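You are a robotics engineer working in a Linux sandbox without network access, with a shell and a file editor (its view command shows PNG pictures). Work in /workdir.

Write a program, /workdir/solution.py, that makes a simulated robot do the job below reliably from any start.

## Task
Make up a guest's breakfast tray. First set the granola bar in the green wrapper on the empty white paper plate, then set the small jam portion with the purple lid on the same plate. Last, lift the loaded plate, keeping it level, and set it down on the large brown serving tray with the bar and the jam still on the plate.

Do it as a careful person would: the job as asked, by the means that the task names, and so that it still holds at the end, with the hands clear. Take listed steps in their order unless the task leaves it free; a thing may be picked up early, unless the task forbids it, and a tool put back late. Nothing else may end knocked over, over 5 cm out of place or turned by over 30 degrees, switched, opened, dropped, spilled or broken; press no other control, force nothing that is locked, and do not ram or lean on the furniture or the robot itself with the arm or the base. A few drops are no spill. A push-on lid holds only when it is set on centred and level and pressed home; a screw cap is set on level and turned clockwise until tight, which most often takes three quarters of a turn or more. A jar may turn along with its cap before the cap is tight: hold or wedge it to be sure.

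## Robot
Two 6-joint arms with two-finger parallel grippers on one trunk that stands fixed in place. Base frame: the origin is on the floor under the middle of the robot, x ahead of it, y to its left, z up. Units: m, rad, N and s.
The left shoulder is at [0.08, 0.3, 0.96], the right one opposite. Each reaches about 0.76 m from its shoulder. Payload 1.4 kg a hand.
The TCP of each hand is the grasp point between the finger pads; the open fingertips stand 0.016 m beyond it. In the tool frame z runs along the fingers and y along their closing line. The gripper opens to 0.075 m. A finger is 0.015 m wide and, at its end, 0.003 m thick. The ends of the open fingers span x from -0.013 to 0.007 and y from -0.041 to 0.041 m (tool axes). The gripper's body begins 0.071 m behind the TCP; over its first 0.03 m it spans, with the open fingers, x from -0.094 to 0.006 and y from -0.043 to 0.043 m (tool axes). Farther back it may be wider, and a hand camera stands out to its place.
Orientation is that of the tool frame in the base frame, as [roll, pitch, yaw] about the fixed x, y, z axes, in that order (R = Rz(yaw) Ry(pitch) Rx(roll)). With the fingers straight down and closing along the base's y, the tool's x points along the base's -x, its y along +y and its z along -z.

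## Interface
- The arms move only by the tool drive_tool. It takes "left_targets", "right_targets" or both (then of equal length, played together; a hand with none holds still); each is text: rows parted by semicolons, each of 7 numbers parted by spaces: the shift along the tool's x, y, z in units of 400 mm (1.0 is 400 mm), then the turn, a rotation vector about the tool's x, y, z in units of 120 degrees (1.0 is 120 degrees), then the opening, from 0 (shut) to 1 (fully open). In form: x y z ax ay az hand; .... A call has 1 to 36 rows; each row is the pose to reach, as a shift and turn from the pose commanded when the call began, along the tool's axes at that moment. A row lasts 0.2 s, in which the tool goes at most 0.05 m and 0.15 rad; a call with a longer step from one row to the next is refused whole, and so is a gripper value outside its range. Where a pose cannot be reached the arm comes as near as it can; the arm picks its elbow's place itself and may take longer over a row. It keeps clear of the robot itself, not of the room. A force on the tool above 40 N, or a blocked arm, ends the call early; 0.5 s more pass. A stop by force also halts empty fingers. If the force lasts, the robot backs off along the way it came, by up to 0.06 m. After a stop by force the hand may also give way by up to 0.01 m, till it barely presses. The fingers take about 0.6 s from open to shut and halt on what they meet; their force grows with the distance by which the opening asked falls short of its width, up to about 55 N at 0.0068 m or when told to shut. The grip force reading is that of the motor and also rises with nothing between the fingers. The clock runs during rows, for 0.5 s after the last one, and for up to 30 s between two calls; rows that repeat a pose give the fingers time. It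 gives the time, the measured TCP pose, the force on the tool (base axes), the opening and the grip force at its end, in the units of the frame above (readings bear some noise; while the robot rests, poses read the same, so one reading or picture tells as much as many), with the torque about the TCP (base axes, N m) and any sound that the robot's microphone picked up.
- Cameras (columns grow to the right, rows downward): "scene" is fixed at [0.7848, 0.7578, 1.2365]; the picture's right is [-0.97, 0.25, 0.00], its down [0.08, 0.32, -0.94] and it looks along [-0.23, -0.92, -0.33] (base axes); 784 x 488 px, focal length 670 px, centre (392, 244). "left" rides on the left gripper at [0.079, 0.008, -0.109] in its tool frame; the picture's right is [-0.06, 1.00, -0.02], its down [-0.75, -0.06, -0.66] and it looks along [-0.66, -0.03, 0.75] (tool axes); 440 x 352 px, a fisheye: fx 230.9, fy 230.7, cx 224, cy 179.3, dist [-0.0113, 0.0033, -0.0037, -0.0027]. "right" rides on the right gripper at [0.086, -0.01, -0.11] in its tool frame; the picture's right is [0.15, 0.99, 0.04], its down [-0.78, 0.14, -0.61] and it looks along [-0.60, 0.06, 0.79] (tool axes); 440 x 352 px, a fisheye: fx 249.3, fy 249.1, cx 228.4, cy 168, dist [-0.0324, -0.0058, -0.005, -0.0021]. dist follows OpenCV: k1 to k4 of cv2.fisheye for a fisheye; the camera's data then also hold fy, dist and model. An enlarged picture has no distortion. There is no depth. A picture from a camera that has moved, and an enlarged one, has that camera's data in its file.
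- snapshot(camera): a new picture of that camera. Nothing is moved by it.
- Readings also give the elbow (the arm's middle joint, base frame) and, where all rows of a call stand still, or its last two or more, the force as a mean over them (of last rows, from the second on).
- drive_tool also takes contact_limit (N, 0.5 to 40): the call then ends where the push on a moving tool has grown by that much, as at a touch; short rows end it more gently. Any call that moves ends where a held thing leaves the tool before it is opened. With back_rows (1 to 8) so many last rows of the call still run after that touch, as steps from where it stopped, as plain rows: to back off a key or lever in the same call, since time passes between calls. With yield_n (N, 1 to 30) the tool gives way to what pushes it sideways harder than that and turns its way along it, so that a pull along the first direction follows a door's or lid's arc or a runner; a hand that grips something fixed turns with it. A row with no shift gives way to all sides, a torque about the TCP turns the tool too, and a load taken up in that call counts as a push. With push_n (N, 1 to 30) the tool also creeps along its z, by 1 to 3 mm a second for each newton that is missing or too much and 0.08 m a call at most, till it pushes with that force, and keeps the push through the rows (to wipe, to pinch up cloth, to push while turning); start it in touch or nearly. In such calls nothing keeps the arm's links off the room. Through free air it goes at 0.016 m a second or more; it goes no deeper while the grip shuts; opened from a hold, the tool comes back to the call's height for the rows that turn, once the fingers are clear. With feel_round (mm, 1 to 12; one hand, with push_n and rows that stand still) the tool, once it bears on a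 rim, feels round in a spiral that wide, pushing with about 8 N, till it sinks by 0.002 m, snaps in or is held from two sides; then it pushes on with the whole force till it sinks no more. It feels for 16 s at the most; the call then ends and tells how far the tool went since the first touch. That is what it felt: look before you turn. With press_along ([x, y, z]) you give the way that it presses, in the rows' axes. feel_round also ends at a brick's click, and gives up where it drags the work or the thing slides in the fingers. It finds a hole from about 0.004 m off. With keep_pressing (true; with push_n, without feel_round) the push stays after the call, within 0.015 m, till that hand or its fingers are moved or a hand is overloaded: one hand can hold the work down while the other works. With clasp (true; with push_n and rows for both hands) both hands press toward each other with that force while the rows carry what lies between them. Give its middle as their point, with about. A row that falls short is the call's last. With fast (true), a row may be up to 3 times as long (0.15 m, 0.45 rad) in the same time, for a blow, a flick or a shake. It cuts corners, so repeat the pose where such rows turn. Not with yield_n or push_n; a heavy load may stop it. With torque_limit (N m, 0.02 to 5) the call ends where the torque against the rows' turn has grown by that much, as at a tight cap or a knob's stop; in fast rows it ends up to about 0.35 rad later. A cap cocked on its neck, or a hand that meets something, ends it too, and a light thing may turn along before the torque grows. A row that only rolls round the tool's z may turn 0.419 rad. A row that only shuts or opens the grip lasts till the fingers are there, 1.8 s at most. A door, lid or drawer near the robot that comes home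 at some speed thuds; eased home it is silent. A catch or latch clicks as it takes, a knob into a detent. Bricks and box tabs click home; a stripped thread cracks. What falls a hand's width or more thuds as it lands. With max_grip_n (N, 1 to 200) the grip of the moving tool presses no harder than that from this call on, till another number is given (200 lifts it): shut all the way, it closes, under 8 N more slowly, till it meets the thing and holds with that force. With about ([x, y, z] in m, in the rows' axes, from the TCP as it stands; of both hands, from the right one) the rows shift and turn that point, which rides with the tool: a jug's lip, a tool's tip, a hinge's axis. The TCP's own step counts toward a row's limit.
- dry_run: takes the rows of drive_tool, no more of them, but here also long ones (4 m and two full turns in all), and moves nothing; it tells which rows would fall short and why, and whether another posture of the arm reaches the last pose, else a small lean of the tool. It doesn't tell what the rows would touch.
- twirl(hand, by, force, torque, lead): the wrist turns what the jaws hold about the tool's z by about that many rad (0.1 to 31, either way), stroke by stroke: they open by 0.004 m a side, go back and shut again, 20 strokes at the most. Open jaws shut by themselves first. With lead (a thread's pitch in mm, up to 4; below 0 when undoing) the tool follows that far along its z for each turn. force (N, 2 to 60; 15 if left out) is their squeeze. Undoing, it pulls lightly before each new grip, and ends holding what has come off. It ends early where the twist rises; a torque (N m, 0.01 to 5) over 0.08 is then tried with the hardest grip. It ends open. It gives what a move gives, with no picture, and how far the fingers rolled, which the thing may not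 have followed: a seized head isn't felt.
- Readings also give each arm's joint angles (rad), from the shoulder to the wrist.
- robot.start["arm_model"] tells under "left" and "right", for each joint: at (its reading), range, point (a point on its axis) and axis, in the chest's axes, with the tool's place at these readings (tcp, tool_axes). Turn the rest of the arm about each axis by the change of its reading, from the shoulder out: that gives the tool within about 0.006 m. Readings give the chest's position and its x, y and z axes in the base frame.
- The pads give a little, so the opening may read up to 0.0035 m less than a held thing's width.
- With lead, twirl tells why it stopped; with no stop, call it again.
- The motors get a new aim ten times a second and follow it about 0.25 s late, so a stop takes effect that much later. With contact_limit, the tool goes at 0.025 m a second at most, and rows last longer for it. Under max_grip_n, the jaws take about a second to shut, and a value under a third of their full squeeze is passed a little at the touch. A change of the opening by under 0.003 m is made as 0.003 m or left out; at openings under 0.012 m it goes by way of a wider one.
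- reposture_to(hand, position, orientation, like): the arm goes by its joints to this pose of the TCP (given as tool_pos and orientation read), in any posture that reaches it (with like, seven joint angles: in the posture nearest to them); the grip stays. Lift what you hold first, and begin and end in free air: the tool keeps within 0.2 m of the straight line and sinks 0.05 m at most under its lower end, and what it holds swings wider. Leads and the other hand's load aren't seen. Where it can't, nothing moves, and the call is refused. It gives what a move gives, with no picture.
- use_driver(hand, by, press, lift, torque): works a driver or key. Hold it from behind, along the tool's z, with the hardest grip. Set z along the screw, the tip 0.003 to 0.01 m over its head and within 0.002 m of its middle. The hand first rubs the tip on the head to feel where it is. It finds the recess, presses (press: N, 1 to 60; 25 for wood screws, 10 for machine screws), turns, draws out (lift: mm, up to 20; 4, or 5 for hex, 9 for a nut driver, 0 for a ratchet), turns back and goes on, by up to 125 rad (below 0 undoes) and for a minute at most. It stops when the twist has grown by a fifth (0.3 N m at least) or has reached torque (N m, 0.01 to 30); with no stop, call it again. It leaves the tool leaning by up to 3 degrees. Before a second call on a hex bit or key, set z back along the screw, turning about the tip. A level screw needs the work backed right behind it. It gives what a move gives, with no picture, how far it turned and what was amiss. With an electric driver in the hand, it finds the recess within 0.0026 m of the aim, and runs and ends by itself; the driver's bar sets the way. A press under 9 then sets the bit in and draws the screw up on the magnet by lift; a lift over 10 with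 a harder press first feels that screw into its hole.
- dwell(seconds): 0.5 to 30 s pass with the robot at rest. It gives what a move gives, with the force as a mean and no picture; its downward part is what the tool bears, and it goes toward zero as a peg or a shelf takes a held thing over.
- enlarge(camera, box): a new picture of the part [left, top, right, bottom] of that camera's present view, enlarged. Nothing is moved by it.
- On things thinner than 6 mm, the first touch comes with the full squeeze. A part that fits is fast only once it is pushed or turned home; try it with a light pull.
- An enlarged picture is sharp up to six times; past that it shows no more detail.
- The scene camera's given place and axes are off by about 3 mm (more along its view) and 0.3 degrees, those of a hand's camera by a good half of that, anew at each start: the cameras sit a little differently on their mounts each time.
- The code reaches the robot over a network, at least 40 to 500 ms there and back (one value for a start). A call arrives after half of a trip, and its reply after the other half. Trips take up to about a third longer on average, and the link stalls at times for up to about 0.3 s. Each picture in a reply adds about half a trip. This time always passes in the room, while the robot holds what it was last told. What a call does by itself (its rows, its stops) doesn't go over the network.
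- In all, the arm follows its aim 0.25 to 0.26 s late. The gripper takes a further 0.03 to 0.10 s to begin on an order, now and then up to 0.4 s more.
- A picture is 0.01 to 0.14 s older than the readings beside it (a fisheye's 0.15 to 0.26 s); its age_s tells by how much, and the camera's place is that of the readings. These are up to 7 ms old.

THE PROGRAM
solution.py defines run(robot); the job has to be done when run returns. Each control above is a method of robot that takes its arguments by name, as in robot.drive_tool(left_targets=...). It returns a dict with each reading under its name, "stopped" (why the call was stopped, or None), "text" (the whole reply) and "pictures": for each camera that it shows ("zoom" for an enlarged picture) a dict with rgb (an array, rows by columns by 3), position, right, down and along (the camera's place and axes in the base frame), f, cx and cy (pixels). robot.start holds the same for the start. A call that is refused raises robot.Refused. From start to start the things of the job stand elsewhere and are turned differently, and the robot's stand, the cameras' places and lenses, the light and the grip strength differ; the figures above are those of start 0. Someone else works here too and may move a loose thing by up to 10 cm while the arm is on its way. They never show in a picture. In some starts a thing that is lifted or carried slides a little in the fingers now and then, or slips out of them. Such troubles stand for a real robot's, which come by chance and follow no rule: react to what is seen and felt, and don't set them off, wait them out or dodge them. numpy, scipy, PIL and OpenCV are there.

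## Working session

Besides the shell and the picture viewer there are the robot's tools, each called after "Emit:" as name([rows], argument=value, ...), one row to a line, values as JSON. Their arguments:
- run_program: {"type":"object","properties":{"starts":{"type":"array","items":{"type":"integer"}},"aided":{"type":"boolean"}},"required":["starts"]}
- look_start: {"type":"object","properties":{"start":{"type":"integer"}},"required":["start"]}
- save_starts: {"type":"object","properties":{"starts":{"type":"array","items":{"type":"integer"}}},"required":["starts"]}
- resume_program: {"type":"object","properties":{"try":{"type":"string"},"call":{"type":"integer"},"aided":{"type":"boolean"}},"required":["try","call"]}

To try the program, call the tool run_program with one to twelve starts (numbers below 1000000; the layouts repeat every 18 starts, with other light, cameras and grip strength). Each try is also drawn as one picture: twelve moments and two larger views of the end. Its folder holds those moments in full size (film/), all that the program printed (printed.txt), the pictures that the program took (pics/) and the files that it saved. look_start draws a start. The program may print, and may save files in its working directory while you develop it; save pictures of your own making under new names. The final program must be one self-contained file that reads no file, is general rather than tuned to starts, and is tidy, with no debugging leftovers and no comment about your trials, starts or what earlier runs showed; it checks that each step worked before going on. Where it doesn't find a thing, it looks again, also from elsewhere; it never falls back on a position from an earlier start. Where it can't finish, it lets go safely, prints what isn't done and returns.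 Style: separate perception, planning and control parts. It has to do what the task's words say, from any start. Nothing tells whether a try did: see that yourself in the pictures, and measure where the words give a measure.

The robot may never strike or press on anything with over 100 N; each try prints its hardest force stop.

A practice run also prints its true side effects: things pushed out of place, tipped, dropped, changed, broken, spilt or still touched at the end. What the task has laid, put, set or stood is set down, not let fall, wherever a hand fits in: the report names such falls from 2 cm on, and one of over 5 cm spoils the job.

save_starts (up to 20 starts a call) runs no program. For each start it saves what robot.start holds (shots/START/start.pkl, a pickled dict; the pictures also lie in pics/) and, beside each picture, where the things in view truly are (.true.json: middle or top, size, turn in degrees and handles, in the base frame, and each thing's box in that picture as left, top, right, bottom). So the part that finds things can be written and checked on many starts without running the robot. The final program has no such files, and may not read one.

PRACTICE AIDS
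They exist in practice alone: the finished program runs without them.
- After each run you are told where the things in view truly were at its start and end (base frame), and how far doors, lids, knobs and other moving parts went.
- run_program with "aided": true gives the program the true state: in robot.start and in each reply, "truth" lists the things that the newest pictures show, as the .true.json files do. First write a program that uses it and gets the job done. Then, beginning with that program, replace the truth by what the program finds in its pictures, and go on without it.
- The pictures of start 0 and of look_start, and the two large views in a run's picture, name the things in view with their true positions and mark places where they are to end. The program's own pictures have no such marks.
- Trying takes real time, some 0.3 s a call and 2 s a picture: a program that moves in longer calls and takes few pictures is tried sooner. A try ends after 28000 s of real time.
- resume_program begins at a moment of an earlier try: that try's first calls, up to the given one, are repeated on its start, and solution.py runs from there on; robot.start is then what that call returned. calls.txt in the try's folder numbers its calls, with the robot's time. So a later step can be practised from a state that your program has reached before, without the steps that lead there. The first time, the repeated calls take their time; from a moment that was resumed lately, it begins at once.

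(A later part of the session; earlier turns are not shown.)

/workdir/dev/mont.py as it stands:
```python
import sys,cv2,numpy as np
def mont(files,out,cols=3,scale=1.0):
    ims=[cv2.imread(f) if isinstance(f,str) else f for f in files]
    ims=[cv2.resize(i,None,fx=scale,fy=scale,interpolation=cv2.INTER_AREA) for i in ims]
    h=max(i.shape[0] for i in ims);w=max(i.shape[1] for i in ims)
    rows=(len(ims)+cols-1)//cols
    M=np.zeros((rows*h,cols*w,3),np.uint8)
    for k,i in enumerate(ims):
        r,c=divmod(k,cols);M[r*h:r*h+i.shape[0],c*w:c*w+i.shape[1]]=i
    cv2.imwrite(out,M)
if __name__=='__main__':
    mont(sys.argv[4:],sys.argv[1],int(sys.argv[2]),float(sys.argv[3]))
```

```bash
cd /workdir/dev; cat src/d_planning.py src/e_control.py src/y_debug.py
```

```text
# ======================================================================================
# Planning
# ======================================================================================

PAD = np.array([0.0005, 0.0, 0.009])    # where the fingertips meet a low thing, in tool axes
CARRY_HEIGHT = 0.036                    # just over the rims, so that nothing can fall far
CAMERA_RADIUS = 0.013
LEAST_SLACK = 0.005                     # an elbow that gets straighter than this may snap through
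FINGER_SKIN = np.array([[x, y, 0.016 - back]
                        for back in (0, 0.007, 0.015, 0.025, 0.037, 0.05, 0.063)
                        for x in np.linspace(0.007, -0.004 - 0.7 * back, 3)
                        for y in (0, 0.003 + 0.4 * back)])
FINGER_ROOT = np.array([[x, y, z] for x, y in ((0.007, 0.028), (-0.02, 0.028), (-0.05, 0.028), (-0.094, 0.012))
                        for z in (-0.05, -0.065)])
RIM_PITCH = 28 * DEG                    # the slope of the plate's wall, along which the fingers pinch it
LOADED_DROOP = 2 * DEG                  # how far the wrist gives under the plate
RIM_BITE = 0.02
RIM_OPENING = 0.026
RELEASE = 0.011                         # how far the fingers open to let go of food


def hand_axes(yaw, lean, side_tilt=0.0):
    """Fingers down and closing across `yaw`, then leaned so that they point along it. Takes stacks."""
    yaw, lean, side_tilt = (np.asarray(a, float)[..., None] for a in (yaw, lean, side_tilt))
    return turn(yaw * UP) @ turn(side_tilt * AHEAD) @ turn(-lean * LEFT) @ FINGERS_DOWN


def grid(*ranges):
    return [a.ravel() for a in np.meshgrid(*ranges, indexing="ij")]


def both_fingers(corners, R, opening):
    """Points of both fingers from the TCP, for stacks of tool axes and openings."""
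    one = corners + np.asarray(opening)[..., None, None] / 2 * LEFT
    return np.concatenate([one, one * [1, -1, 1]], axis=-2) @ np.swapaxes(R, -1, -2)


def shortfall(value, wanted):
    """0 where a value has the wanted size, growing to 1 where it is zero."""
    return np.maximum(1 - value / wanted, 0) ** 2


@dataclass
class Grasp:
    """A hand pose with the opening to come in with. A hold that is not firm only serves to shift a thing."""
    pose: Pose
    opening: float
    held: Pose              # the thing in tool axes, once it is held: x along the fingers, z up
    size: np.ndarray        # its size along those axes
    firm: bool

    @property
    def corners(self):
        return self.size * list(product((-0.5, 0.5), (-0.5, 0.5), (0, 1)))


class Planner:
    """Chooses hand poses for one arm by rating many candidates."""

    def __init__(self, world, kinematics, eye, camera_in_tool):
        self.world, self.kinematics, self.eye, self.camera = world, kinematics, eye, camera_in_tool

    def slack(self, p, R):
        read = self.eye.as_read(Pose(p, R))
        return self.kinematics.slack(read.p, read.R)

    def outward(self, place):
        return bearing(place - self.kinematics.base)

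    def lookout(self, yaw, distance=0.42):
        """A high pose from which the hand's camera overlooks the counter in this direction."""
        base = np.array([*self.kinematics.base[:2], self.world.counter + 0.18])
        return Pose(base + distance * heading(yaw), hand_axes(yaw, 32 * DEG))

    def short_of(self, goal, grasp, distance):
        """The pose that holds food at carrying height, this far before the pose that sets it down."""
        lowest = (goal @ grasp.held)(grasp.corners)[:, 2].min()
        return goal.shifted((self.world.counter + CARRY_HEIGHT - lowest) * UP - distance * np.cross(goal.R[:, 1], UP))

    def gap(self, points, things):
        """The least distance from each set of points to these things."""
        gaps = [np.ones(points.shape[:-2])]
        for thing in things:
            if thing.state is not None:
                inset = self.world.inset(thing, points)
                top = thing.place[2] + thing.size[2]
                if thing.polarity:
                    top = np.where(inset > 0, self.world.ground(points, [thing]), top)
                apart = np.stack([-inset, points[..., 2] - top], axis=-1)
                gaps.append((span(np.maximum(apart, 0)) + np.minimum(apart.max(axis=-1), 0)).min(axis=-1))
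        return np.min(gaps, axis=0)

    def camera_gap(self, p, R, things):
        lens = (p + R @ self.camera)[:, None]
        return np.minimum(self.gap(lens, things), lens[:, 0, 2] - self.world.counter) - CAMERA_RADIUS

    def lean_for_plate(self):
        """The least lean at which the hand reaches the middle of the plate."""
        leans = np.arange(0, 48, 2) * DEG
        R = hand_axes(self.outward(self.world.plate.place), leans)
        reached = self.slack(self.world.plate.place + 0.012 * UP - R @ PAD, R) > 0.008
        return leans[reached][0] if reached.any() else leans[-1]

    def approach(self, food, present=None):
        """How to lay hands on a piece of food, or None. Prefers the present grasp."""
        far = span(food.place - self.kinematics.base) > 0.63
        grasp = self.pick(food, present and present.pose.R)
        if grasp is None or far and (not grasp.firm or present is not None and present.opening == 0):
            return self.hook(food) or grasp
        return grasp

    def pick(self, food, present=None):
        """The best way to take a piece of food by two opposite sides, or None. Prefers the present tool axes."""
        world = self.world
        size = food.size * food.state[SCALE]
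        quarter, skew, lean, side_tilt, part = grid(
            range(0, 4, 1 if size[0] < FULL_OPENING - 0.015 else 2), np.arange(-45, 46, 5) * DEG,
            np.arange(-18, 52, 3) * DEG, np.array([-5, 0, 5]) * DEG, np.linspace(-0.3, 0.3, 7))
        length, width = size[quarter % 2], size[1 - quarter % 2]
        way, offset = food.state[YAW] + quarter * np.pi / 2, part * length
        R = hand_axes(way + skew, lean, side_tilt)
        p = food.place + offset[:, None] * heading(way) - R @ PAD + 0.008 * UP
        slack = np.minimum(self.slack(p, R), self.slack(p + CARRY_HEIGHT * UP, R) + 0.008)
        upright = np.maximum(self.lean_for_plate() - lean, 0)
        firm = (upright < 13 * DEG) & (np.abs(part) < 0.21) & (np.abs(skew) < 21 * DEG)
        cost = ((skew / (12 * DEG)) ** 2 + (side_tilt / (4 * DEG)) ** 2 + 6 * shortfall(slack, 0.015)
                + ((lean - 30 * DEG) / (30 * DEG)) ** 2 + (part / 0.2) ** 2 + 1.5 * (quarter % 2)
                + np.where(firm, (offset / 0.012) ** 2 + (upright / (6 * DEG)) ** 2, 12))
        if present is not None:
            cost += np.minimum(np.linalg.norm(rotvec(present.T @ R), axis=1) / (15 * DEG), 2)
        best = [k for k in np.argsort(cost) if slack[k] > LEAST_SLACK][:1500]
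        if not best:
            return None
        k, play = grid(best, [0.014, 0.026, 0.04])
        p, R, opening = p[k], R[k], np.minimum(width[k] + play, FULL_OPENING)
        fingers = both_fingers(FINGER_SKIN, R, opening)
        p[:, 2] = food.place[2] - fingers[..., 2].min(axis=1)
        fingers += p[:, None]
        others = [t for t in (world.bar, world.jam, world.plate, world.tray) if t is not food and t.state is not None]
        beside = [t for t in others if not (t.polarity and world.inset(t, food.place) > 0)]
        own, near, lens = self.gap(fingers, [food]), self.gap(fingers, beside), self.camera_gap(p, R, others)
        total = (cost[k] + 6 * shortfall(own, 0.012) + 6 * shortfall(near, 0.01) + 6 * shortfall(lens, 0.014)
                 + 10 * play + 1000 * ((own < 0.003) | (lens < 0.003)))
        choice = total.argmin()
        trace("pick", food.name, "cost", total[choice], "skew/lean/side", np.array([skew, lean, side_tilt])[:, k[choice]] / DEG, "off", offset[k[choice]], "need", self.lean_for_plate() / DEG, "slack", slack[k[choice]], "gaps", np.array([own, near, lens])[:, choice].round(3), "open", opening[choice], firm[k[choice]])  #DBG
        if total[choice] > 1000:
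            return None
        pose, k = Pose(p[choice], R[choice]), k[choice]
        squared = Pose(food.place + offset[k] * (heading(way[k]) - heading(way[k] + skew[k])), turn((way[k] + skew[k]) * UP))
        return Grasp(pose, opening[choice], pose.inverse() @ squared, np.array([length[k], width[k], size[2]]), firm[k])

    def hook(self, food):
        """For food beyond grasping reach: the shut fingers lie on their side over its far edge, or on its top. Or None."""
        size, yaw = food.size * food.state[SCALE], self.outward(food.place)
        lean, beyond = grid(np.arange(41, 66, 2) * DEG, np.arange(-0.05, 0.07, 0.003))
        R = hand_axes(yaw, lean) @ turn(-np.pi / 2 * UP)
        spot = food.place + size[2] * UP + beyond[:, None] * heading(yaw)
        p = spot + 0.003 * UP - R @ FINGERTIP.mean(axis=0)
        slack, inset = self.slack(p, R), self.world.inset(food, spot)
        far_edge = beyond[inset > 0].max()
        cost = (((beyond - far_edge - 0.012) / 0.008) ** 2 + lean / (5 * DEG) + 4 * shortfall(slack, 0.012)
                + 1000 * ((slack < LEAST_SLACK) | ((beyond < 0) & (inset < 0.006))))
        choice = cost.argmin()
        trace("hook", cost[choice], lean[choice] / DEG, beyond[choice] - far_edge, slack[choice])  #DBG
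        pose = Pose(p[choice], R[choice])
        return Grasp(pose, 0.0, pose.inverse() @ Pose(food.place, turn(yaw * UP)), size, False) if cost[choice] < 1000 else None

    def set_aside(self, food, grasp):
        """The hand pose that leaves badly held food on the counter close by, lying handier for the next grasp.

        It comes no nearer to the counter's front edge than it or the plate's middle is already.
        """
        world = self.world
        steps = np.arange(-0.09, 0.091, 0.01)
        dx, dy, part = grid(steps, steps, np.linspace(0, 1, 5))
        shift = np.c_[dx, dy, 0 * dx]
        start = grasp.pose @ grasp.held
        spot = start.p + shift
        swing = wrap(self.outward(food.place) - bearing(start.R[:, 0]))
        R = turn(part[:, None] * swing * UP) @ grasp.pose.R
        p = spot - R @ grasp.held.p
        way = start.p + 0.005 * UP + np.linspace(0.5, 1, 3)[:, None] * shift[:, None]
        room = self.gap(way, {*world.food, world.plate, world.tray} - {food}) - grasp.size[0] / 2
        cost = (((span(spot - self.kinematics.base) - 0.56) / 0.04) ** 2 + (span(shift) / 0.05) ** 2
                + ((1 - part) * swing / (15 * DEG)) ** 2 + 20 * shortfall(room, 0.025) + 20 * shortfall(self.slack(p, R), 0.01)
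                + 1000 * (spot[:, 0] < min(start.p[0], world.plate.place[0]) - 0.001))
        choice = cost.argmin()
        trace("aside", cost[choice], shift[choice], part[choice] * swing / DEG)  #DBG
        return Pose(p[choice], R[choice])

    def drag(self, food, grasp):
        """The way along which to slide hooked food: into the plate's well, if it lies on its wall."""
        if self.world.lies_on(food, self.world.plate):
            return 0.5 * (self.world.plate.place - food.place) * [1, 1, 0]
        return self.set_aside(food, grasp).p - grasp.pose.p

    def set_down(self, food, grasp, present=None):
        """The hand pose that sets a held piece of food in the plate's well, beside the other piece, or None.

        The first piece goes off the middle to leave room.
        """
        world, plate = self.world, self.world.plate
        other = world.jam if food is world.bar else world.bar
        held, (length, width, _) = grasp.held, grasp.size
        steps = np.arange(-0.048, 0.049, 0.006)
        dx, dy, swing, tip = grid(steps, steps, np.arange(-48, 49, 8) * DEG, np.arange(-3, 16, 3) * DEG)
        yaw = self.outward(plate.place) + swing
        R = hand_axes(yaw, np.arctan2(-held.R[0, 2], -held.R[2, 2]) + tip)
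        spot = plate.place + np.c_[dx, dy, np.full(len(dx), PLATE_FLOOR)]
        p = spot - R @ held.p
        slack = self.slack(p, R)
        keep = (slack > LEAST_SLACK) & (np.hypot(dx, dy) < 0.05)
        if not keep.any():
            return None
        dx, dy, swing, tip, yaw, R, p, slack = (a[keep] for a in (dx, dy, swing, tip, yaw, R, p, slack))
        edge = np.array(list(product(np.linspace(-0.5, 0.5, 5) * length, np.linspace(-0.5, 0.5, 3) * width, [0.005])))
        edge = p[:, None] + held(edge) @ np.swapaxes(R, 1, 2)
        fingers = p[:, None] + both_fingers(FINGER_SKIN, R, width + RELEASE)
        tips = p[:, None] + both_fingers(FINGERTIP, R, width + RELEASE)
        extent = np.maximum(span(edge - plate.place).max(axis=1), span(tips - plate.place).max(axis=1) + 0.012)
        overhang = np.maximum(extent - PLATE_WELL + 0.004, 0)
        near = self.gap(np.concatenate([edge, fingers], axis=1), [other])
        lens = self.camera_gap(p, R, [other, plate, world.tray])
        cost = ((overhang / 0.006) ** 2 + (tip / (5 * DEG)) ** 2 + (swing / (40 * DEG)) ** 2 + (dx ** 2 + dy ** 2) / 0.04 ** 2
                + 5 * shortfall(slack, 0.015) + 20 * shortfall(near, 0.01) + 6 * shortfall(lens, 0.014)
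                + 1000 * (lens < 0.002))
        if other.state is None or world.inset(plate, other.place) < 0:
            cost += 10 * shortfall(np.abs(dy * np.cos(yaw) - dx * np.sin(yaw)), 0.032)
        if present is not None:
            cost += np.minimum(span(p - present.p) / 0.02, 1) + np.linalg.norm(rotvec(present.R.T @ R), axis=1) / (20 * DEG)
        choice = cost.argmin()
        trace("place", food.name, "cost", cost[choice], "d", np.array([dx, dy])[:, choice], "swing/tip", np.array([swing, tip])[:, choice] / DEG, "slack/over/near/lens", np.array([slack, overhang, near, lens])[:, choice].round(3))  #DBG
        return Pose(p[choice], R[choice]) if cost[choice] < 1000 else None

    def rim_grip(self, present=None):
        """The pose in which the open fingers straddle the plate's rim, and the way in; or None."""
        world, plate = self.world, self.world.plate
        swing, roll = grid(np.arange(-60, 61, 5) * DEG, [-np.pi / 2, np.pi / 2])
        yaw = self.outward(plate.place) + swing
        tilt = turn([*plate.state[TILT_X:], 0])
        inward = heading(yaw) @ tilt.T
        R = tilt @ hand_axes(yaw, np.pi / 2 - RIM_PITCH) @ turn(roll[:, None] * UP)
        p = plate.place + PLATE_HEIGHT * tilt[:, 2] - PLATE_RADIUS * inward - R @ [-0.002, 0, 0.016 - RIM_BITE]
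        fingers = both_fingers(np.concatenate([FINGER_SKIN, FINGER_ROOT]), R, RIM_OPENING)
        lowest = ((p[:, None] + both_fingers(FINGERTIP, R, RIM_OPENING) - plate.place) @ tilt[:, 2]).min(axis=1)
        p += (0.003 - lowest)[:, None] * tilt[:, 2]
        slack = np.minimum(self.slack(p + CARRY_HEIGHT * UP, R), self.slack(p - 0.05 * inward, R))
        near = np.min([self.gap((p - back * inward)[:, None] + fingers, [world.tray]) for back in (0, 0.02, 0.04)], axis=0)
        food = self.gap(p[:, None] + fingers - 0.01 * UP, [world.bar, world.jam])
        cost = ((swing / (40 * DEG)) ** 2 + (yaw / (40 * DEG)) ** 2 + 5 * shortfall(slack, 0.02)
                + 8 * shortfall(near, 0.012) + 8 * shortfall(food, 0.008) + 1000 * (slack < LEAST_SLACK))
        if present is not None:
            cost += np.linalg.norm(rotvec(present.T @ R), axis=1) / (15 * DEG)
        choice = cost.argmin()
        trace("rim", cost[choice], "yaw/roll", np.array([yaw, roll])[:, choice] / DEG, np.array([slack, near, food])[:, choice])  #DBG
        return (Pose(p[choice], R[choice]), inward[choice]) if cost[choice] < 1000 else None

    def landing(self, held, present=None):
        """The hand pose that sets the held plate level on the tray with the fingers clear of its rim, or None.

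        `held` is the plate's pose in tool axes.
        """
        tray = self.world.tray
        steps = np.arange(-0.08, 0.081, 0.008)
        dx, dy, swing = grid(steps, steps, np.arange(-60, 61, 5) * DEG)
        yaw = self.outward(tray.place) + swing
        R = turn(yaw[:, None] * UP) @ turn(-LOADED_DROOP * LEFT) @ turn(-bearing(held.R[2]) * UP) @ held.R.T
        spot = tray.place + np.c_[dx, dy, np.full(len(dx), TRAY_FLOOR)]
        p = spot - R @ held.p
        slack = np.minimum(self.slack(p + CARRY_HEIGHT * UP, R), self.slack(p - 0.04 * R[:, :, 2], R))
        room = self.world.inset(tray, spot) - PLATE_RADIUS
        fingers = p[:, None] + both_fingers(np.concatenate([FINGER_SKIN, FINGER_ROOT]), R, RIM_OPENING)
        low = fingers[..., 2] < tray.place[2] + tray.size[2] + 0.002
        inside = np.where(low, self.world.inset(tray, fingers) - TRAY_WALL / 2, 1).min(axis=1)
        cost = ((dx ** 2 + dy ** 2) / 0.025 ** 2 + (swing / (40 * DEG)) ** 2 + 5 * shortfall(slack, 0.02)
                + 30 * shortfall(room, 0.035) + np.minimum(2 * shortfall(inside, 0.01), 2) + 1000 * ((slack < LEAST_SLACK) | (room < 0.005)))
        if present is not None:
            cost += np.minimum(span(p - present.p) / 0.02, 1) + np.linalg.norm(rotvec(present.R.T @ R), axis=1) / (40 * DEG)
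        choice = cost.argmin()
        trace("landing", cost[choice], np.array([dx, dy, slack, room, inside])[:, choice], swing[choice] / DEG)  #DBG
        return Pose(p[choice], R[choice]) if cost[choice] < 1000 else None


# ======================================================================================
# Control
# ======================================================================================

BRISK, STEADY, GENTLE = 0.03, 0.018, 0.008    # mean metres a row
FOOD_GRIP, PLATE_GRIP = 5.0, 7.0              # newtons; a hard pinch would flick a plate that slides


class Arm:
    """Moves one arm. Poses given to it and by it are true ones, as far as its camera has told."""

    def __init__(self, robot, side, world):
        self.robot, self.side = robot, side
        self.kinematics = Kinematics(robot.start, side)
        self.eye = Eye(side, [3 * DEG, 3 * DEG, 0.015])
        self.take(robot.start)
        self.command, self.opening = self.reading, FULL_OPENING
        self.joints_at_last_look = self.joints
        self.seen = set()       # what its camera has shown since a hand last touched anything
        camera = self.reading.inverse()(robot.start["pictures"][side]["position"])
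        self.plan = Planner(world, self.kinematics, self.eye, camera)

    def take(self, reply):
        axes = Rotation.from_euler("xyz", reply[f"{self.side}_orientation"]).as_matrix()
        self.reading = Pose(np.array(reply[f"{self.side}_tool_pos"]), axes)
        self.joints = np.array(reply[f"{self.side}_joint angles"])[Kinematics.JOINTS]
        self.width, self.squeeze = reply[f"{self.side}_gripper_width"], reply[f"{self.side}_finger_force"]

    def holds(self, least_width):
        return self.opening == 0 and self.width > least_width and self.squeeze > 1.5

    @property
    def pose(self):
        return self.eye.truly(self.reading)

    def within_reach(self, pose):
        """The pose, drawn in toward the shoulder as far as needed."""
        pulls = np.arange(0, 0.15, 0.0005)[:, None] * heading(bearing(self.kinematics.base - pose(self.kinematics.wrist)))
        slack = self.kinematics.slack(pose.p + pulls, pose.R)
        return pose.shifted(pulls[np.argmax(np.minimum(slack, LEAST_SLACK))])

    def drive(self, command, speed=BRISK, opening=None, rest=0, **options):
        """Ease the commanded pose along a straight line. Tells whether the robot ran it to its end."""
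        self.opening = self.opening if opening is None else opening
        line = np.linspace(0, 1, 21)
        path = [self.within_reach(self.command.toward(command, part)) for part in line]
        effort = np.cumsum([0] + [1e-6 + a.distance(b) for a, b in zip(path, path[1:])])
        count = min(int(np.ceil(effort[-1] / speed)), 36 - rest)
        clock = np.minimum(np.arange(1, count + rest + 1) / count, 1)
        rows = []
        for part in np.interp(clock ** 2 * (3 - 2 * clock) * effort[-1], effort, line):
            aim = self.within_reach(self.command.toward(command, part))
            step = self.command.inverse() @ aim
            numbers = [*step.p / 0.4, *rotvec(step.R) / (120 * DEG), np.clip(self.opening / FULL_OPENING, 0, 1)]
            rows.append(" ".join(f"{n:.6f}" for n in numbers))
        reply = self.robot.drive_tool(**{f"{self.side}_targets": "; ".join(rows)}, **options)
        self.take(reply)
        trace(self.side[0], "t", reply["t"], "true", self.pose.p, "lag", ((self.reading.p - aim.p) * 1e3).round(1), "F", np.array(reply[f"{self.side}_force"]), "elb", self.joints[2], round(float(self.kinematics.solve(aim.p, aim.R)[0][2]), 2), "w", self.width, reply[f"{self.side}_finger_force"], *[f"{k}: {v}" for k, v in reply.items() if v and not k.startswith(("left_", "right_", "chest", "t", "pictures", "stops so", "left joints", "right joints", "stopped in"))])  #DBG
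        self.command = self.reading if reply["stopped"] or "out of reach" in reply["text"] else aim
        return not reply["stopped"]

    def move(self, pose, speed=BRISK, opening=None):
        return self.drive(self.eye.as_read(pose), speed, opening)

    def travel(self, pose, opening):
        """Go to a pose in free air; by the joints, if the straight way ends short or in an odd posture."""
        goal = self.eye.as_read(pose)
        posture = self.kinematics.solve(goal.p, goal.R)[0]
        self.drive(goal, BRISK, opening)
        if np.abs(self.joints - posture).max() > 0.3:
            self.take(self.robot.reposture_to(hand=self.side, position=goal.p.tolist(),
                                              orientation=Rotation.from_matrix(goal.R).as_euler("xyz").tolist(),
                                              like=np.insert(posture, 2, 0).tolist()))
            self.command = goal
            trace("REPOSTURE")  #DBG

    def rise(self, height):
        """Go straight up, if the hand is lower than this."""
        if self.pose.p[2] < height - 0.015:
            self.drive(self.command.shifted((height - self.pose.p[2]) * UP), STEADY)

    def settle(self, pose, tolerance=0.003, rounds=2):
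        """Make up for the distance by which the soft joints rest off their command."""
        goal = self.eye.as_read(pose)
        for _ in range(rounds):
            miss, twist = goal.p - self.reading.p, rotvec(goal.R @ self.reading.R.T)
            if np.linalg.norm(miss) < tolerance or np.linalg.norm(self.command.p - goal.p) > 0.02:
                break
            self.drive(Pose(self.command.p + 0.85 * miss, turn(0.85 * twist) @ self.command.R), GENTLE)

    def lift(self, pose, speed=GENTLE):
        """Go to a pose, making up for the height by which a rising hand lags. Tells whether nothing stopped it."""
        done = self.move(pose, speed)
        for _ in range(2):
            low = pose.p[2] - self.pose.p[2]
            if done and low > 0.006:
                done = self.drive(self.command.shifted(min(0.8 * low, 0.012) * UP), GENTLE)
        return done

    def grip(self, opening, force=None):
        """Move the fingers and wait for them."""
        self.drive(self.command, opening=opening, rest=1, **({"max_grip_n": force} if force else {}))

    def touch_down(self, pose, press=-0.002):
        """Lower the hand onto a surface expected at this pose, till it no longer follows its command.

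        It then rests there, with the command `press` metres deeper than a bare touch needs.
        Gives how much higher than expected the surface was.
        """
        goal = self.eye.as_read(pose)
        lag, step, free = 0.007, max(self.command.p[2] - goal.p[2] - 0.003, 0.004), True
        while self.command.p[2] > goal.p[2] - 0.035:
            before = self.reading.p[2]
            sideways = np.clip(0.5 * (goal.p - self.reading.p), -0.003, 0.003) * [free, free, 0]
            finished = self.drive(self.command.shifted(sideways - step * UP), GENTLE)
            behind = self.reading.p[2] - self.command.p[2]
            free = before - self.reading.p[2] > 0.0012 and behind < 0.012
            lag = behind if free else lag
            if not finished or behind > max(lag + 0.006, 0.007):
                break
            step = 0.004
        level = self.reading.p[2]
        trace("touched", (self.reading.p - goal.p) * 1e3)  #DBG
        for _ in range(4):
            excess = level - lag - press - self.command.p[2]
            if excess < 0.001 or self.reading.p[2] > level + 0.001:
                break
            self.drive(self.command.shifted(min(excess, 0.005) * UP), GENTLE)
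        return level - goal.p[2]


import pickle, copy
DEBUG = {"n": 0, "save": True, "ims": [], "lines": []}


def trace(*a):
    line = " ".join(f"{x:.4g}" if isinstance(x, (float, np.floating)) else
                    np.array2string(x, precision=4, suppress_small=True, max_line_width=300) if isinstance(x, np.ndarray) else str(x) for x in a)
    DEBUG["lines"].append(line)
    if DEBUG["save"]:
        with open("notes.txt", "a") as f:
            print(line, file=f)


def record(world, reader, wanted, ignored, loose):
    im = reader.view.data["rgb"][..., ::-1].copy()
    edge = cv2.morphologyEx(reader.view.hidden, cv2.MORPH_GRADIENT, np.ones((2, 2), np.uint8)) > 0
    im[edge] = (255, 160, 0)
    for s in reader.found:
        px = reader.outline(s, reader.eye.error)
        if s.thing.polarity:
            for u in silhouette(px):
                cv2.circle(im, tuple(int(round(x)) for x in np.clip(u, -999, 2999)), 1, (0, 0, 255), -1)
        else:
            cv2.polylines(im, [cv2.convexHull(np.rint(px).astype(np.int32))], True, (0, 255, 255), 1)
    DEBUG["n"] += 1
    cv2.putText(im, f"{DEBUG['n']} {reader.eye.name}", (4, im.shape[0] - 6), 0, .6, (0, 255, 0), 2)
    trace("LOOK", DEBUG["n"], reader.eye.name, "err", reader.eye.error * [1 / DEG, 1 / DEG, 1e3], "+-", np.sqrt(np.diag(reader.eye.doubt)) * [1 / DEG, 1 / DEG, 1e3],
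          *[x for s in reader.found for x in ("|", s.thing.name, (s.state * [1, 1, 1, 1 / DEG, 1, 1 / DEG, 1 / DEG]).round(3))])
    DEBUG["ims"].append(im)
    if DEBUG["save"]:
        cv2.imwrite(f"look{DEBUG['n']:02d}.jpg", im)
        pickle.dump(dict(pic=reader.view.data, hidden=reader.view.hidden, pivot=reader.pivot, before=DEBUG["before"],
                         after={s.thing.name: s.state for s in reader.found}, error=reader.eye.error,
                         wanted=[t.name for t in wanted], ignored=[t.name for t in ignored], held=loose), open(f"look{DEBUG['n']:02d}.pkl", "wb"))


def tell(robot, tag):
    for t in robot.snapshot(camera="scene").get("truth") or []:
        if t["name"] in ("granola bar", "paper plate", "jam portion"):
            trace("TRUTH", tag, t["name"], t["centre"], "yaw", t["yaw"], "tilt", t["tilt"], t["foot_top_z"])


def closeup(robot, P, name, half=0.16):
    if not robot.start.get("truth"):
        return
    DEBUG["c"] = DEBUG.get("c", 0) + 1
    name = f"{DEBUG['c']:02d}{name}"
    v = View(robot.start["pictures"]["scene"])
    u = v.project(P)
    h = v.focal[0] * half / np.linalg.norm(P - v.camera.p) * np.array([1, .62])
    u = np.clip(u, h, v.size - h)
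    r = robot.enlarge(camera="scene", box=[int(x) for x in (*(u - h), *(u + h))])
    cv2.imwrite(f"close_{name}.jpg", r["pictures"]["zoom"]["rgb"][..., ::-1])
    trace("TRUTH", name, *[f"| {t['name'].split()[1][:4]} {t['centre']} y{t['yaw']:.0f} t{t['tilt']}" for t in r.get("truth") or []
                           if t["name"] in ("granola bar", "paper plate", "jam portion", "serving tray")])



def _read(self, view, eye, *a, _plain=World.read, **k):
    DEBUG["before"] = copy.deepcopy(dict(counter=self.counter, eye=(eye.name, eye.error, eye.doubt),
                                         things={t.name: (t.state, t.scale_doubt) for t in (self.plate, self.tray, *self.food)}))
    return _plain(self, view, eye, *a, **k)


World.read = _read
```

```bash
cd /workdir/dev; cat nt.sh ev.sh; ./ev.sh ../runs/036_start40; ls ../runs/036_start40 ../runs/036_start40/* | head -120
```

```text
#!/bin/bash
# nt.sh rundir : notes without perception detail
grep -v -E "accept\?|misfit|shown" $1/notes.txt | sed -E 's/granola //g; s/ portion//g; s/ +/ /g; s/\[ /[/g; s/ \]/]/g; s/([^0-9])0\./\1./g' | cut -c1-${2:-220}
#!/bin/bash
# compact events
for d in "$@"; do echo -n "${d##*/}: "; grep -E "^(==|aside|REPO)|stopped" $d/notes.txt | sed -E 's/granola | portion|paper //g; s/^== //; s/ left//; s/^aside.*/ASIDE/; s/^[lr] t ([0-9.]+).*stopped/STOP@\1/' | cut -c1-60 | tr '\n' ';'; echo; done
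036_start40: bar;put bar;STOP@39.3 in row 7 (left hand): the held thing the tool; the;bar;STOP@64.3 in row 5 (left hand): the held thing the tool; the;bar;put bar;jam;put jam;plate right;put plate;
../runs/036_start40/calls.txt
../runs/036_start40/close_01down.jpg
../runs/036_start40/close_02held.jpg
../runs/036_start40/close_03down.jpg
../runs/036_start40/close_04down.jpg
../runs/036_start40/close_05held.jpg
../runs/036_start40/close_06set.jpg
../runs/036_start40/close_07down.jpg
../runs/036_start40/close_08held.jpg
../runs/036_start40/close_09set.jpg
../runs/036_start40/close_10in.jpg
../runs/036_start40/close_11shut.jpg
../runs/036_start40/close_12up.jpg
../runs/036_start40/close_13over.jpg
../runs/036_start40/close_14landed.jpg
../runs/036_start40/close_15out.jpg
../runs/036_start40/film.png
../runs/036_start40/look01.jpg
../runs/036_start40/look01.pkl
../runs/036_start40/look02.jpg
../runs/036_start40/look02.pkl
../runs/036_start40/look03.jpg
../runs/036_start40/look03.pkl
../runs/036_start40/look04.jpg
../runs/036_start40/look04.pkl
../runs/036_start40/look05.jpg
../runs/036_start40/look05.pkl
../runs/036_start40/look06.jpg
../runs/036_start40/look06.pkl
../runs/036_start40/look07.jpg
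../runs/036_start40/look07.pkl
../runs/036_start40/look08.jpg
../runs/036_start40/look08.pkl
../runs/036_start40/look09.jpg
../runs/036_start40/look09.pkl
../runs/036_start40/look10.jpg
../runs/036_start40/look10.pkl
../runs/036_start40/look11.jpg
../runs/036_start40/look11.pkl
../runs/036_start40/look12.jpg
../runs/036_start40/look12.pkl
../runs/036_start40/look13.jpg
../runs/036_start40/look13.pkl
../runs/036_start40/look14.jpg
../runs/036_start40/look14.pkl
../runs/036_start40/look15.jpg
../runs/036_start40/look15.pkl
../runs/036_start40/look16.jpg
../runs/036_start40/look16.pkl
../runs/036_start40/look17.jpg
../runs/036_start40/look17.pkl
../runs/036_start40/look18.jpg
../runs/036_start40/look18.pkl
../runs/036_start40/look19.jpg
../runs/036_start40/look19.pkl
../runs/036_start40/look20.jpg
../runs/036_start40/look20.pkl
../runs/036_start40/look21.jpg
../runs/036_start40/look21.pkl
../runs/036_start40/look22.jpg
../runs/036_start40/look22.pkl
../runs/036_start40/look23.jpg
../runs/036_start40/look23.pkl
../runs/036_start40/look24.jpg
../runs/036_start40/look24.pkl
../runs/036_start40/notes.txt
../runs/036_start40/printed.txt
../runs/036_start40/solution.py

../runs/036_start40:
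calls.txt
close_01down.jpg
close_02held.jpg
close_03down.jpg
close_04down.jpg
close_05held.jpg
close_06set.jpg
close_07down.jpg
close_08held.jpg
close_09set.jpg
close_10in.jpg
close_11shut.jpg
close_12up.jpg
close_13over.jpg
close_14landed.jpg
close_15out.jpg
film
film.png
look01.jpg
look01.pkl
look02.jpg
look02.pkl
look03.jpg
look03.pkl
look04.jpg
look04.pkl
look05.jpg
look05.pkl
look06.jpg
look06.pkl
look07.jpg
look07.pkl
look08.jpg
look08.pkl
look09.jpg
look09.pkl
look10.jpg
look10.pkl
look11.jpg
look11.pkl
look12.jpg
look12.pkl
look13.jpg
look13.pkl
look14.jpg
look14.pkl
look15.jpg
look15.pkl
look16.jpg
look16.pkl
```

```bash
cd /workdir/dev; f=$(find ../runs/036_start40 -name notes.txt); grep -v "^[lr] t " $f | grep -E "LOOK|TRUTH|==|place|pick|held|landing|rim" | cut -c1-330
```

```text
LOOK 1 scene err [-0.2386  0.0901 -8.9268] +- [0.1567 0.1849 1.8652] | plate [0.591 0.036 0.86  0.    1.002 0.    0.   ] | tray [   0.735   -0.336    0.86  -100.597    0.993    0.       0.   ] | granola bar [  0.669   0.302   0.86  166.924   0.989   0.      0.   ]
LOOK 2 left err [ 1.6123 -1.3063 10.6633] +- [0.5803 0.6227 3.5964] | plate [0.585 0.048 0.869 0.    1.001 0.    0.   ] | granola bar [  0.664   0.317   0.869 166.894   0.988   0.      0.   ] | jam portion [ 0.65   0.199  0.869 41.94   0.997  0.     0.   ]
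== granola bar left
pick granola bar cost 0.35 skew/lean/side [ 0. 39.  0.] off 0 need 30 slack 0.02433 gaps [0.013 0.05  0.037] open 0.05958 True
LOOK 3 left err [ 1.2371 -2.9136  9.11  ] +- [0.364  0.6641 2.5456] | plate [0.591 0.039 0.869 0.    1.    0.    0.   ] | granola bar [  0.67    0.303   0.869 168.487   0.992   0.      0.   ] | jam portion [ 0.661  0.188  0.869 44.286  1.005  0.     0.   ]
pick granola bar cost 0.534 skew/lean/side [ 0. 39.  0.] off 0 need 34 slack 0.01329 gaps [0.013 0.046 0.037] open 0.05974 True
TRUTH 01down | bar [0.668, 0.303, 0.878] y-13 t0 | plat [0.589, 0.036, 0.878] y-13 t0 | port [0.661, 0.185, 0.877] y-47 t0 | tray [0.734, -0.331, 0.879] y79 t0
TRUTH 02held | bar [0.663, 0.308, 0.903] y-12 t2 | plat [0.589, 0.036, 0.878] y-13 t0 | port [0.661, 0.185, 0.877] y-47 t0 | tray [0.734, -0.331, 0.879] y79 t0
== put granola bar
place granola bar cost 0.7108 d [-0.012 -0.024] swing/tip [0. 0.] slack/over/near/lens [0.035 0.    0.126 0.034]
LOOK 4 left err [-0.1575 -3.4684  7.5052] +- [0.4469 0.499  2.5543] | plate [0.589 0.045 0.869 0.    0.998 0.    0.   ] | granola bar [  0.648   0.291   0.869 165.864   0.994   0.      0.   ] | jam portion [ 0.657  0.195  0.869 42.69   1.006  0.     0.   ]
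== granola bar left
pick granola bar cost 0.3 skew/lean/side [ 0. 36.  0.] off 0 need 34 slack 0.0175 gaps [0.013 0.033 0.044] open 0.05981 True
LOOK 5 left err [ 0.7113 -3.6446  4.8641] +- [0.3371 0.5314 2.4457] | plate [0.589 0.04  0.869 0.    1.    0.    0.   ] | granola bar [  0.647   0.282   0.869 166.282   0.994   0.      0.   ] | jam portion [ 0.658  0.189  0.869 44.164  1.015  0.     0.   ]
pick granola bar cost 0.3279 skew/lean/side [ 0. 36.  0.] off 0 need 34 slack 0.01643 gaps [0.013 0.031 0.044] open 0.05981 True
TRUTH 03down | bar [0.649, 0.281, 0.878] y-15 t0 | plat [0.589, 0.036, 0.878] y-13 t0 | port [0.661, 0.185, 0.877] y-47 t0 | tray [0.734, -0.331, 0.879] y79 t0
LOOK 6 left err [-0.1573 -3.6727  5.9294] +- [0.4499 0.4879 2.5032] | plate [0.59  0.043 0.869 0.    0.999 0.    0.   ] | granola bar [  0.65    0.298   0.869 163.436   0.996   0.      0.   ] | jam portion [ 0.658  0.193  0.869 43.209  1.016  0.     0.   ]
== granola bar left
pick granola bar cost 0.35 skew/lean/side [ 0. 39.  0.] off 0 need 34 slack 0.02479 gaps [0.013 0.041 0.038] open 0.05986 True
LOOK 7 left err [ 0.7507 -3.7713  6.1643] +- [0.3138 0.5023 2.4359] | plate [0.591 0.04  0.869 0.    1.    0.    0.   ] | granola bar [  0.651   0.292   0.869 163.7     0.991   0.      0.   ] | jam portion [ 0.66   0.19   0.869 44.674  1.018  0.     0.   ]
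pick granola bar cost 0.3676 skew/lean/side [ 0. 39.  0.] off 0 need 34 slack 0.02451 gaps [0.013 0.039 0.037] open 0.0597 True
TRUTH 04down | bar [0.651, 0.291, 0.878] y-17 t0 | plat [0.589, 0.036, 0.878] y-13 t0 | port [0.661, 0.185, 0.877] y-47 t0 | tray [0.734, -0.331, 0.879] y79 t0
TRUTH 05held | bar [0.652, 0.295, 0.914] y-17 t0 | plat [0.589, 0.036, 0.878] y-13 t0 | port [0.661, 0.185, 0.877] y-47 t0 | tray [0.734, -0.331, 0.879] y79 t0
== put granola bar
place granola bar cost 0.7108 d [-0.012 -0.024] swing/tip [0. 0.] slack/over/near/lens [0.033 0.    0.126 0.034]
LOOK 8 left err [-0.1294 -3.2415  4.471 ] +- [0.2827 0.2534 0.6141] | plate [0.591 0.043 0.869 0.    1.    0.    0.   ] | jam portion [ 0.66   0.193  0.869 42.311  1.023  0.     0.   ]
place granola bar cost 0.8563 d [-0.012 -0.024] swing/tip [0. 0.] slack/over/near/lens [0.034 0.    0.125 0.034]
TRUTH 06set | bar [0.576, 0.014, 0.884] y-27 t0 | plat [0.589, 0.035, 0.878] y-13 t0 | port [0.661, 0.185, 0.877] y-47 t0 | tray [0.734, -0.331, 0.879] y79 t0
LOOK 9 left err [-1.0307 -3.2746  5.6891] +- [0.4391 0.3853 2.0922] | plate [0.591 0.049 0.869 0.    1.    0.    0.   ] | granola bar [  0.579   0.026   0.874 154.072   0.996   0.69    1.165] | jam portion [ 0.658  0.199  0.869 43.335  1.019  0.     0.   ]
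== jam portion left
pick jam portion cost 2.122 skew/lean/side [ 0. 48.  0.] off 0 need 34 slack 0.02106 gaps [0.012 0.015 0.016] open 0.075 True
LOOK 10 left err [ 0.3922 -3.7146  6.4141] +- [0.2763 0.2699 1.1937] | plate [0.592 0.038 0.869 0.    0.999 0.    0.   ] | granola bar [  0.58    0.016   0.874 151.816   0.998   0.744   0.24 ] | jam portion [ 0.66   0.19   0.869 44.043  1.028  0.     0.   ]
pick jam portion cost 2.176 skew/lean/side [ 0. 48.  0.] off 0 need 34 slack 0.02021 gaps [0.012 0.016 0.017] open 0.075 True
TRUTH 07down | bar [0.576, 0.014, 0.883] y-27 t0 | plat [0.59, 0.036, 0.878] y-13 t0 | port [0.661, 0.185, 0.877] y-47 t0 | tray [0.734, -0.331, 0.879] y79 t0
TRUTH 08held | bar [0.576, 0.014, 0.883] y-27 t0 | plat [0.59, 0.036, 0.878] y-13 t0 | port [0.666, 0.188, 0.917] y-47 t1 | tray [0.734, -0.331, 0.879] y79 t0
== put jam portion
place jam portion cost 2.287 d [0.006 0.036] swing/tip [-40.   0.] slack/over/near/lens [0.032 0.004 0.01  0.022]
LOOK 11 left err [ 0.0903 -3.8822  6.0473] +- [0.2565 0.1985 0.5342] | plate [0.592 0.037 0.869 0.    1.    0.    0.   ] | granola bar [ 0.581  0.041  0.875 22.917  1.     0.393 -0.249]
place jam portion cost 4.943 d [ 0.024 -0.036] swing/tip [-32.   0.] slack/over/near/lens [0.01  0.005 0.01  0.01 ]
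LOOK 12 left err [-0.3878 -3.7562  5.9064] +- [0.2717 0.217  0.4412] | plate [0.593 0.039 0.869 0.    1.    0.    0.   ] | granola bar [  0.58    0.016   0.874 153.919   0.997   0.568  -0.357]
place jam portion cost 3.224 d [-0.     0.036] swing/tip [-40.   0.] slack/over/near/lens [0.036 0.001 0.01  0.022]
LOOK 13 left err [-0.1778 -3.9913  6.0661] +- [0.2531 0.1916 0.4854] | plate [0.593 0.04  0.869 0.    1.    0.    0.   ] | granola bar [ 0.582  0.041  0.875 22.083  1.     0.424 -0.392]
place jam portion cost 6.323 d [ 0.024 -0.036] swing/tip [-32.   0.] slack/over/near/lens [0.01  0.005 0.007 0.01 ]
TRUTH 09set | bar [0.577, 0.013, 0.883] y-27 t0 | plat [0.59, 0.036, 0.878] y-13 t0 | port [0.626, -0.002, 0.898] y-59 t1 | tray [0.734, -0.331, 0.879] y79 t0
LOOK 14 left err [-1.1462 -3.3471  5.7353] +- [0.458  0.4316 2.3246] | plate [0.591 0.046 0.869 0.    1.001 0.    0.   ] | granola bar [  0.577   0.024   0.874 152.821   0.989   1.933   3.746] | jam portion [ 0.638  0.001  0.88  35.981  1.035 -0.004 -0.77 ]
LOOK 15 right err [3.0601 0.5644 3.3368] +- [0.2539 0.274  1.9629] | plate [0.572 0.041 0.869 0.    1.001 0.    0.   ] | tray [  0.739  -0.315   0.869 -95.941   0.997   0.      0.   ] | granola bar [  0.562   0.019   0.874 157.358   0.992  -0.19    1.389] | jam portion [ 0.629  0.025  0.875 38.844  1.039  0.4   -0.408]
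== plate right
LOOK 16 scene err [-0.3579  0.1651 -0.6993] +- [0.1214 0.1636 1.5507] | tray [   0.735   -0.334    0.869 -100.537    0.992    0.       0.   ]
rim 0.3588 yaw/roll [ 18.685 -90.   ] [0.1082 0.1571 0.0141]
LOOK 17 right err [ 3.9774  1.417  -4.0173] +- [0.3518 0.3704 1.919 ] | plate [0.59  0.048 0.869 0.    1.    0.    0.   ]
rim 0.3775 yaw/roll [ 18.2566 -90.    ] [0.1043 0.1498 0.0139]
LOOK 18 right err [ 4.0351  1.3538 -4.0948] +- [0.3211 0.3201 1.5529] | plate [0.592 0.044 0.869 0.    1.    0.    0.   ]
rim 0.3642 yaw/roll [ 17.9113 -90.    ] [0.1043 0.1466 0.0139]
LOOK 19 right err [ 4.0861  1.2757 -3.679 ] +- [0.2647 0.3211 1.5149] | plate [0.592 0.046 0.869 0.    1.    0.    0.   ]
rim 0.3495 yaw/roll [ 18.0054 -90.    ] [0.1043 0.1473 0.0139]
TRUTH 10in | bar [0.577, 0.013, 0.883] y-27 t0 | plat [0.59, 0.036, 0.878] y-13 t0 | port [0.623, -0.002, 0.898] y-55 t0 | tray [0.734, -0.331, 0.879] y79 t0
TRUTH 11shut | bar [0.581, 0.02, 0.886] y-21 t1 | plat [0.591, 0.04, 0.88] y-10 t1 | port [0.63, 0.009, 0.901] y-51 t1 | tray [0.734, -0.331, 0.879] y79 t0
== put plate
TRUTH 12up | bar [0.574, 0.014, 0.904] y-20 t4 | plat [0.584, 0.034, 0.897] y-10 t4 | port [0.623, 0.004, 0.918] y-50 t4 | tray [0.734, -0.331, 0.879] y79 t0
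held shown 0.6833 traced 0.5376
LOOK 20 hand err [0. 0. 0.] +- [0.2 0.2 1. ] | plate [ 0.49   0.008  0.917  1.298  1.    -2.083  0.398]
held [-0.004  -0.0323  0.1018] [-0.0416 -0.8926 -0.449 ]
LOOK 21 scene err [-0.4101  0.2065 -1.0101] +- [0.1022 0.1485 1.3662] | tray [   0.735   -0.334    0.869 -100.527    0.992    0.       0.   ]
landing 2 [-0.     -0.      0.0771  0.0421 -0.042 ] 0
held shown 0.7 traced 0.2659
LOOK 22 hand err [0. 0. 0.] +- [0.2 0.2 1. ] | plate [ 0.625 -0.315  0.909  3.161  1.     1.955 -2.234]
held [-0.004  -0.0323  0.1018] [-0.0416 -0.8926 -0.449 ]
LOOK 23 scene err [-0.4358  0.2248 -1.1825] +- [0.0899 0.1367 1.2388] | tray [   0.735   -0.333    0.869 -100.543    0.992    0.       0.   ]
landing 2 [-0.     -0.      0.0771  0.0421 -0.042 ] 0
TRUTH 13over | bar [0.712, -0.299, 0.902] y-9 t9 | plat [0.72, -0.284, 0.899] y-5 t9 | port [0.763, -0.3, 0.914] y-38 t9 | tray [0.734, -0.331, 0.879] y79 t0
TRUTH 14landed | bar [0.724, -0.304, 0.902] y-13 t11 | plat [0.733, -0.29, 0.9] y-9 t11 | port [0.771, -0.308, 0.922] y-41 t11 | tray [0.734, -0.331, 0.879] y79 t0
TRUTH 15out | bar [0.725, -0.303, 0.891] y-13 t0 | plat [0.734, -0.289, 0.886] y-9 t0 | port [0.771, -0.306, 0.906] y-37 t0 | tray [0.734, -0.331, 0.879] y79 t0
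LOOK 24 right err [ 3.7822 -0.5751  2.7997] +- [0.4581 0.362  2.4348] | plate [ 0.727 -0.274  0.878  0.     1.002  0.151 -0.21 ] | tray [  0.724  -0.316   0.869 -96.426   0.99    0.      0.   ] | granola bar [  0.722  -0.288   0.882 171.115   0.995   0.217   2.251] | jam portion [ 0.817 -0.284  0.877 46.438  1.042  0.199 -1.08 ]
```

```bash
cd /workdir/dev; R=../runs/036_start40; python3 mont.py m1.png 3 1.3 $R/look10.jpg $R/look11.jpg $R/look12.jpg $R/look13.jpg $R/look14.jpg $R/look24.jpg; grep -n -B8 "LOOK 11 " $R/notes.txt | cut -c1-200
```

```text
199-place jam portion cost 2.287 d [0.006 0.036] swing/tip [-40.   0.] slack/over/near/lens [0.032 0.004 0.01  0.022]
200-l t 137.4 true [0.5779 0.1236 0.9146] lag [ 0.3  2.3 -6.1] F [ 6.6 -0.4 -0.3] elb 1.079 1.07 w 0.0464 5.7
201-l t 138.4 true [0.5769 0.1235 0.9164] lag [-0.7  2.2 -9.1] F [ 4.3 -1.  -1.5] elb 1.077 1.06 w 0.0464 5.6
202-plate shown 0.7333 traced 0.5385 merit 0.2819 [0.5923 0.0373]
203-plate accept? 1.023e-07 alone 1.753
204-granola bar [0.5413 0.0741 0.8916] misfit 0.5932 off 0.5363 [38.75 24.  ]
205-granola bar [0.5413 0.0741 0.8916] misfit 0.7232 off 0.542 [38.75 24.  ]
206-granola bar accept? -0.01754 alone 0.5932
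207:LOOK 11 left err [ 0.0903 -3.8822  6.0473] +- [0.2565 0.1985 0.5342] | plate [0.592 0.037 0.869 0.    1.    0.    0.   ] | granola bar [ 0.581  0.041  0.875 22.917  1.     0.393 -0.249]
```

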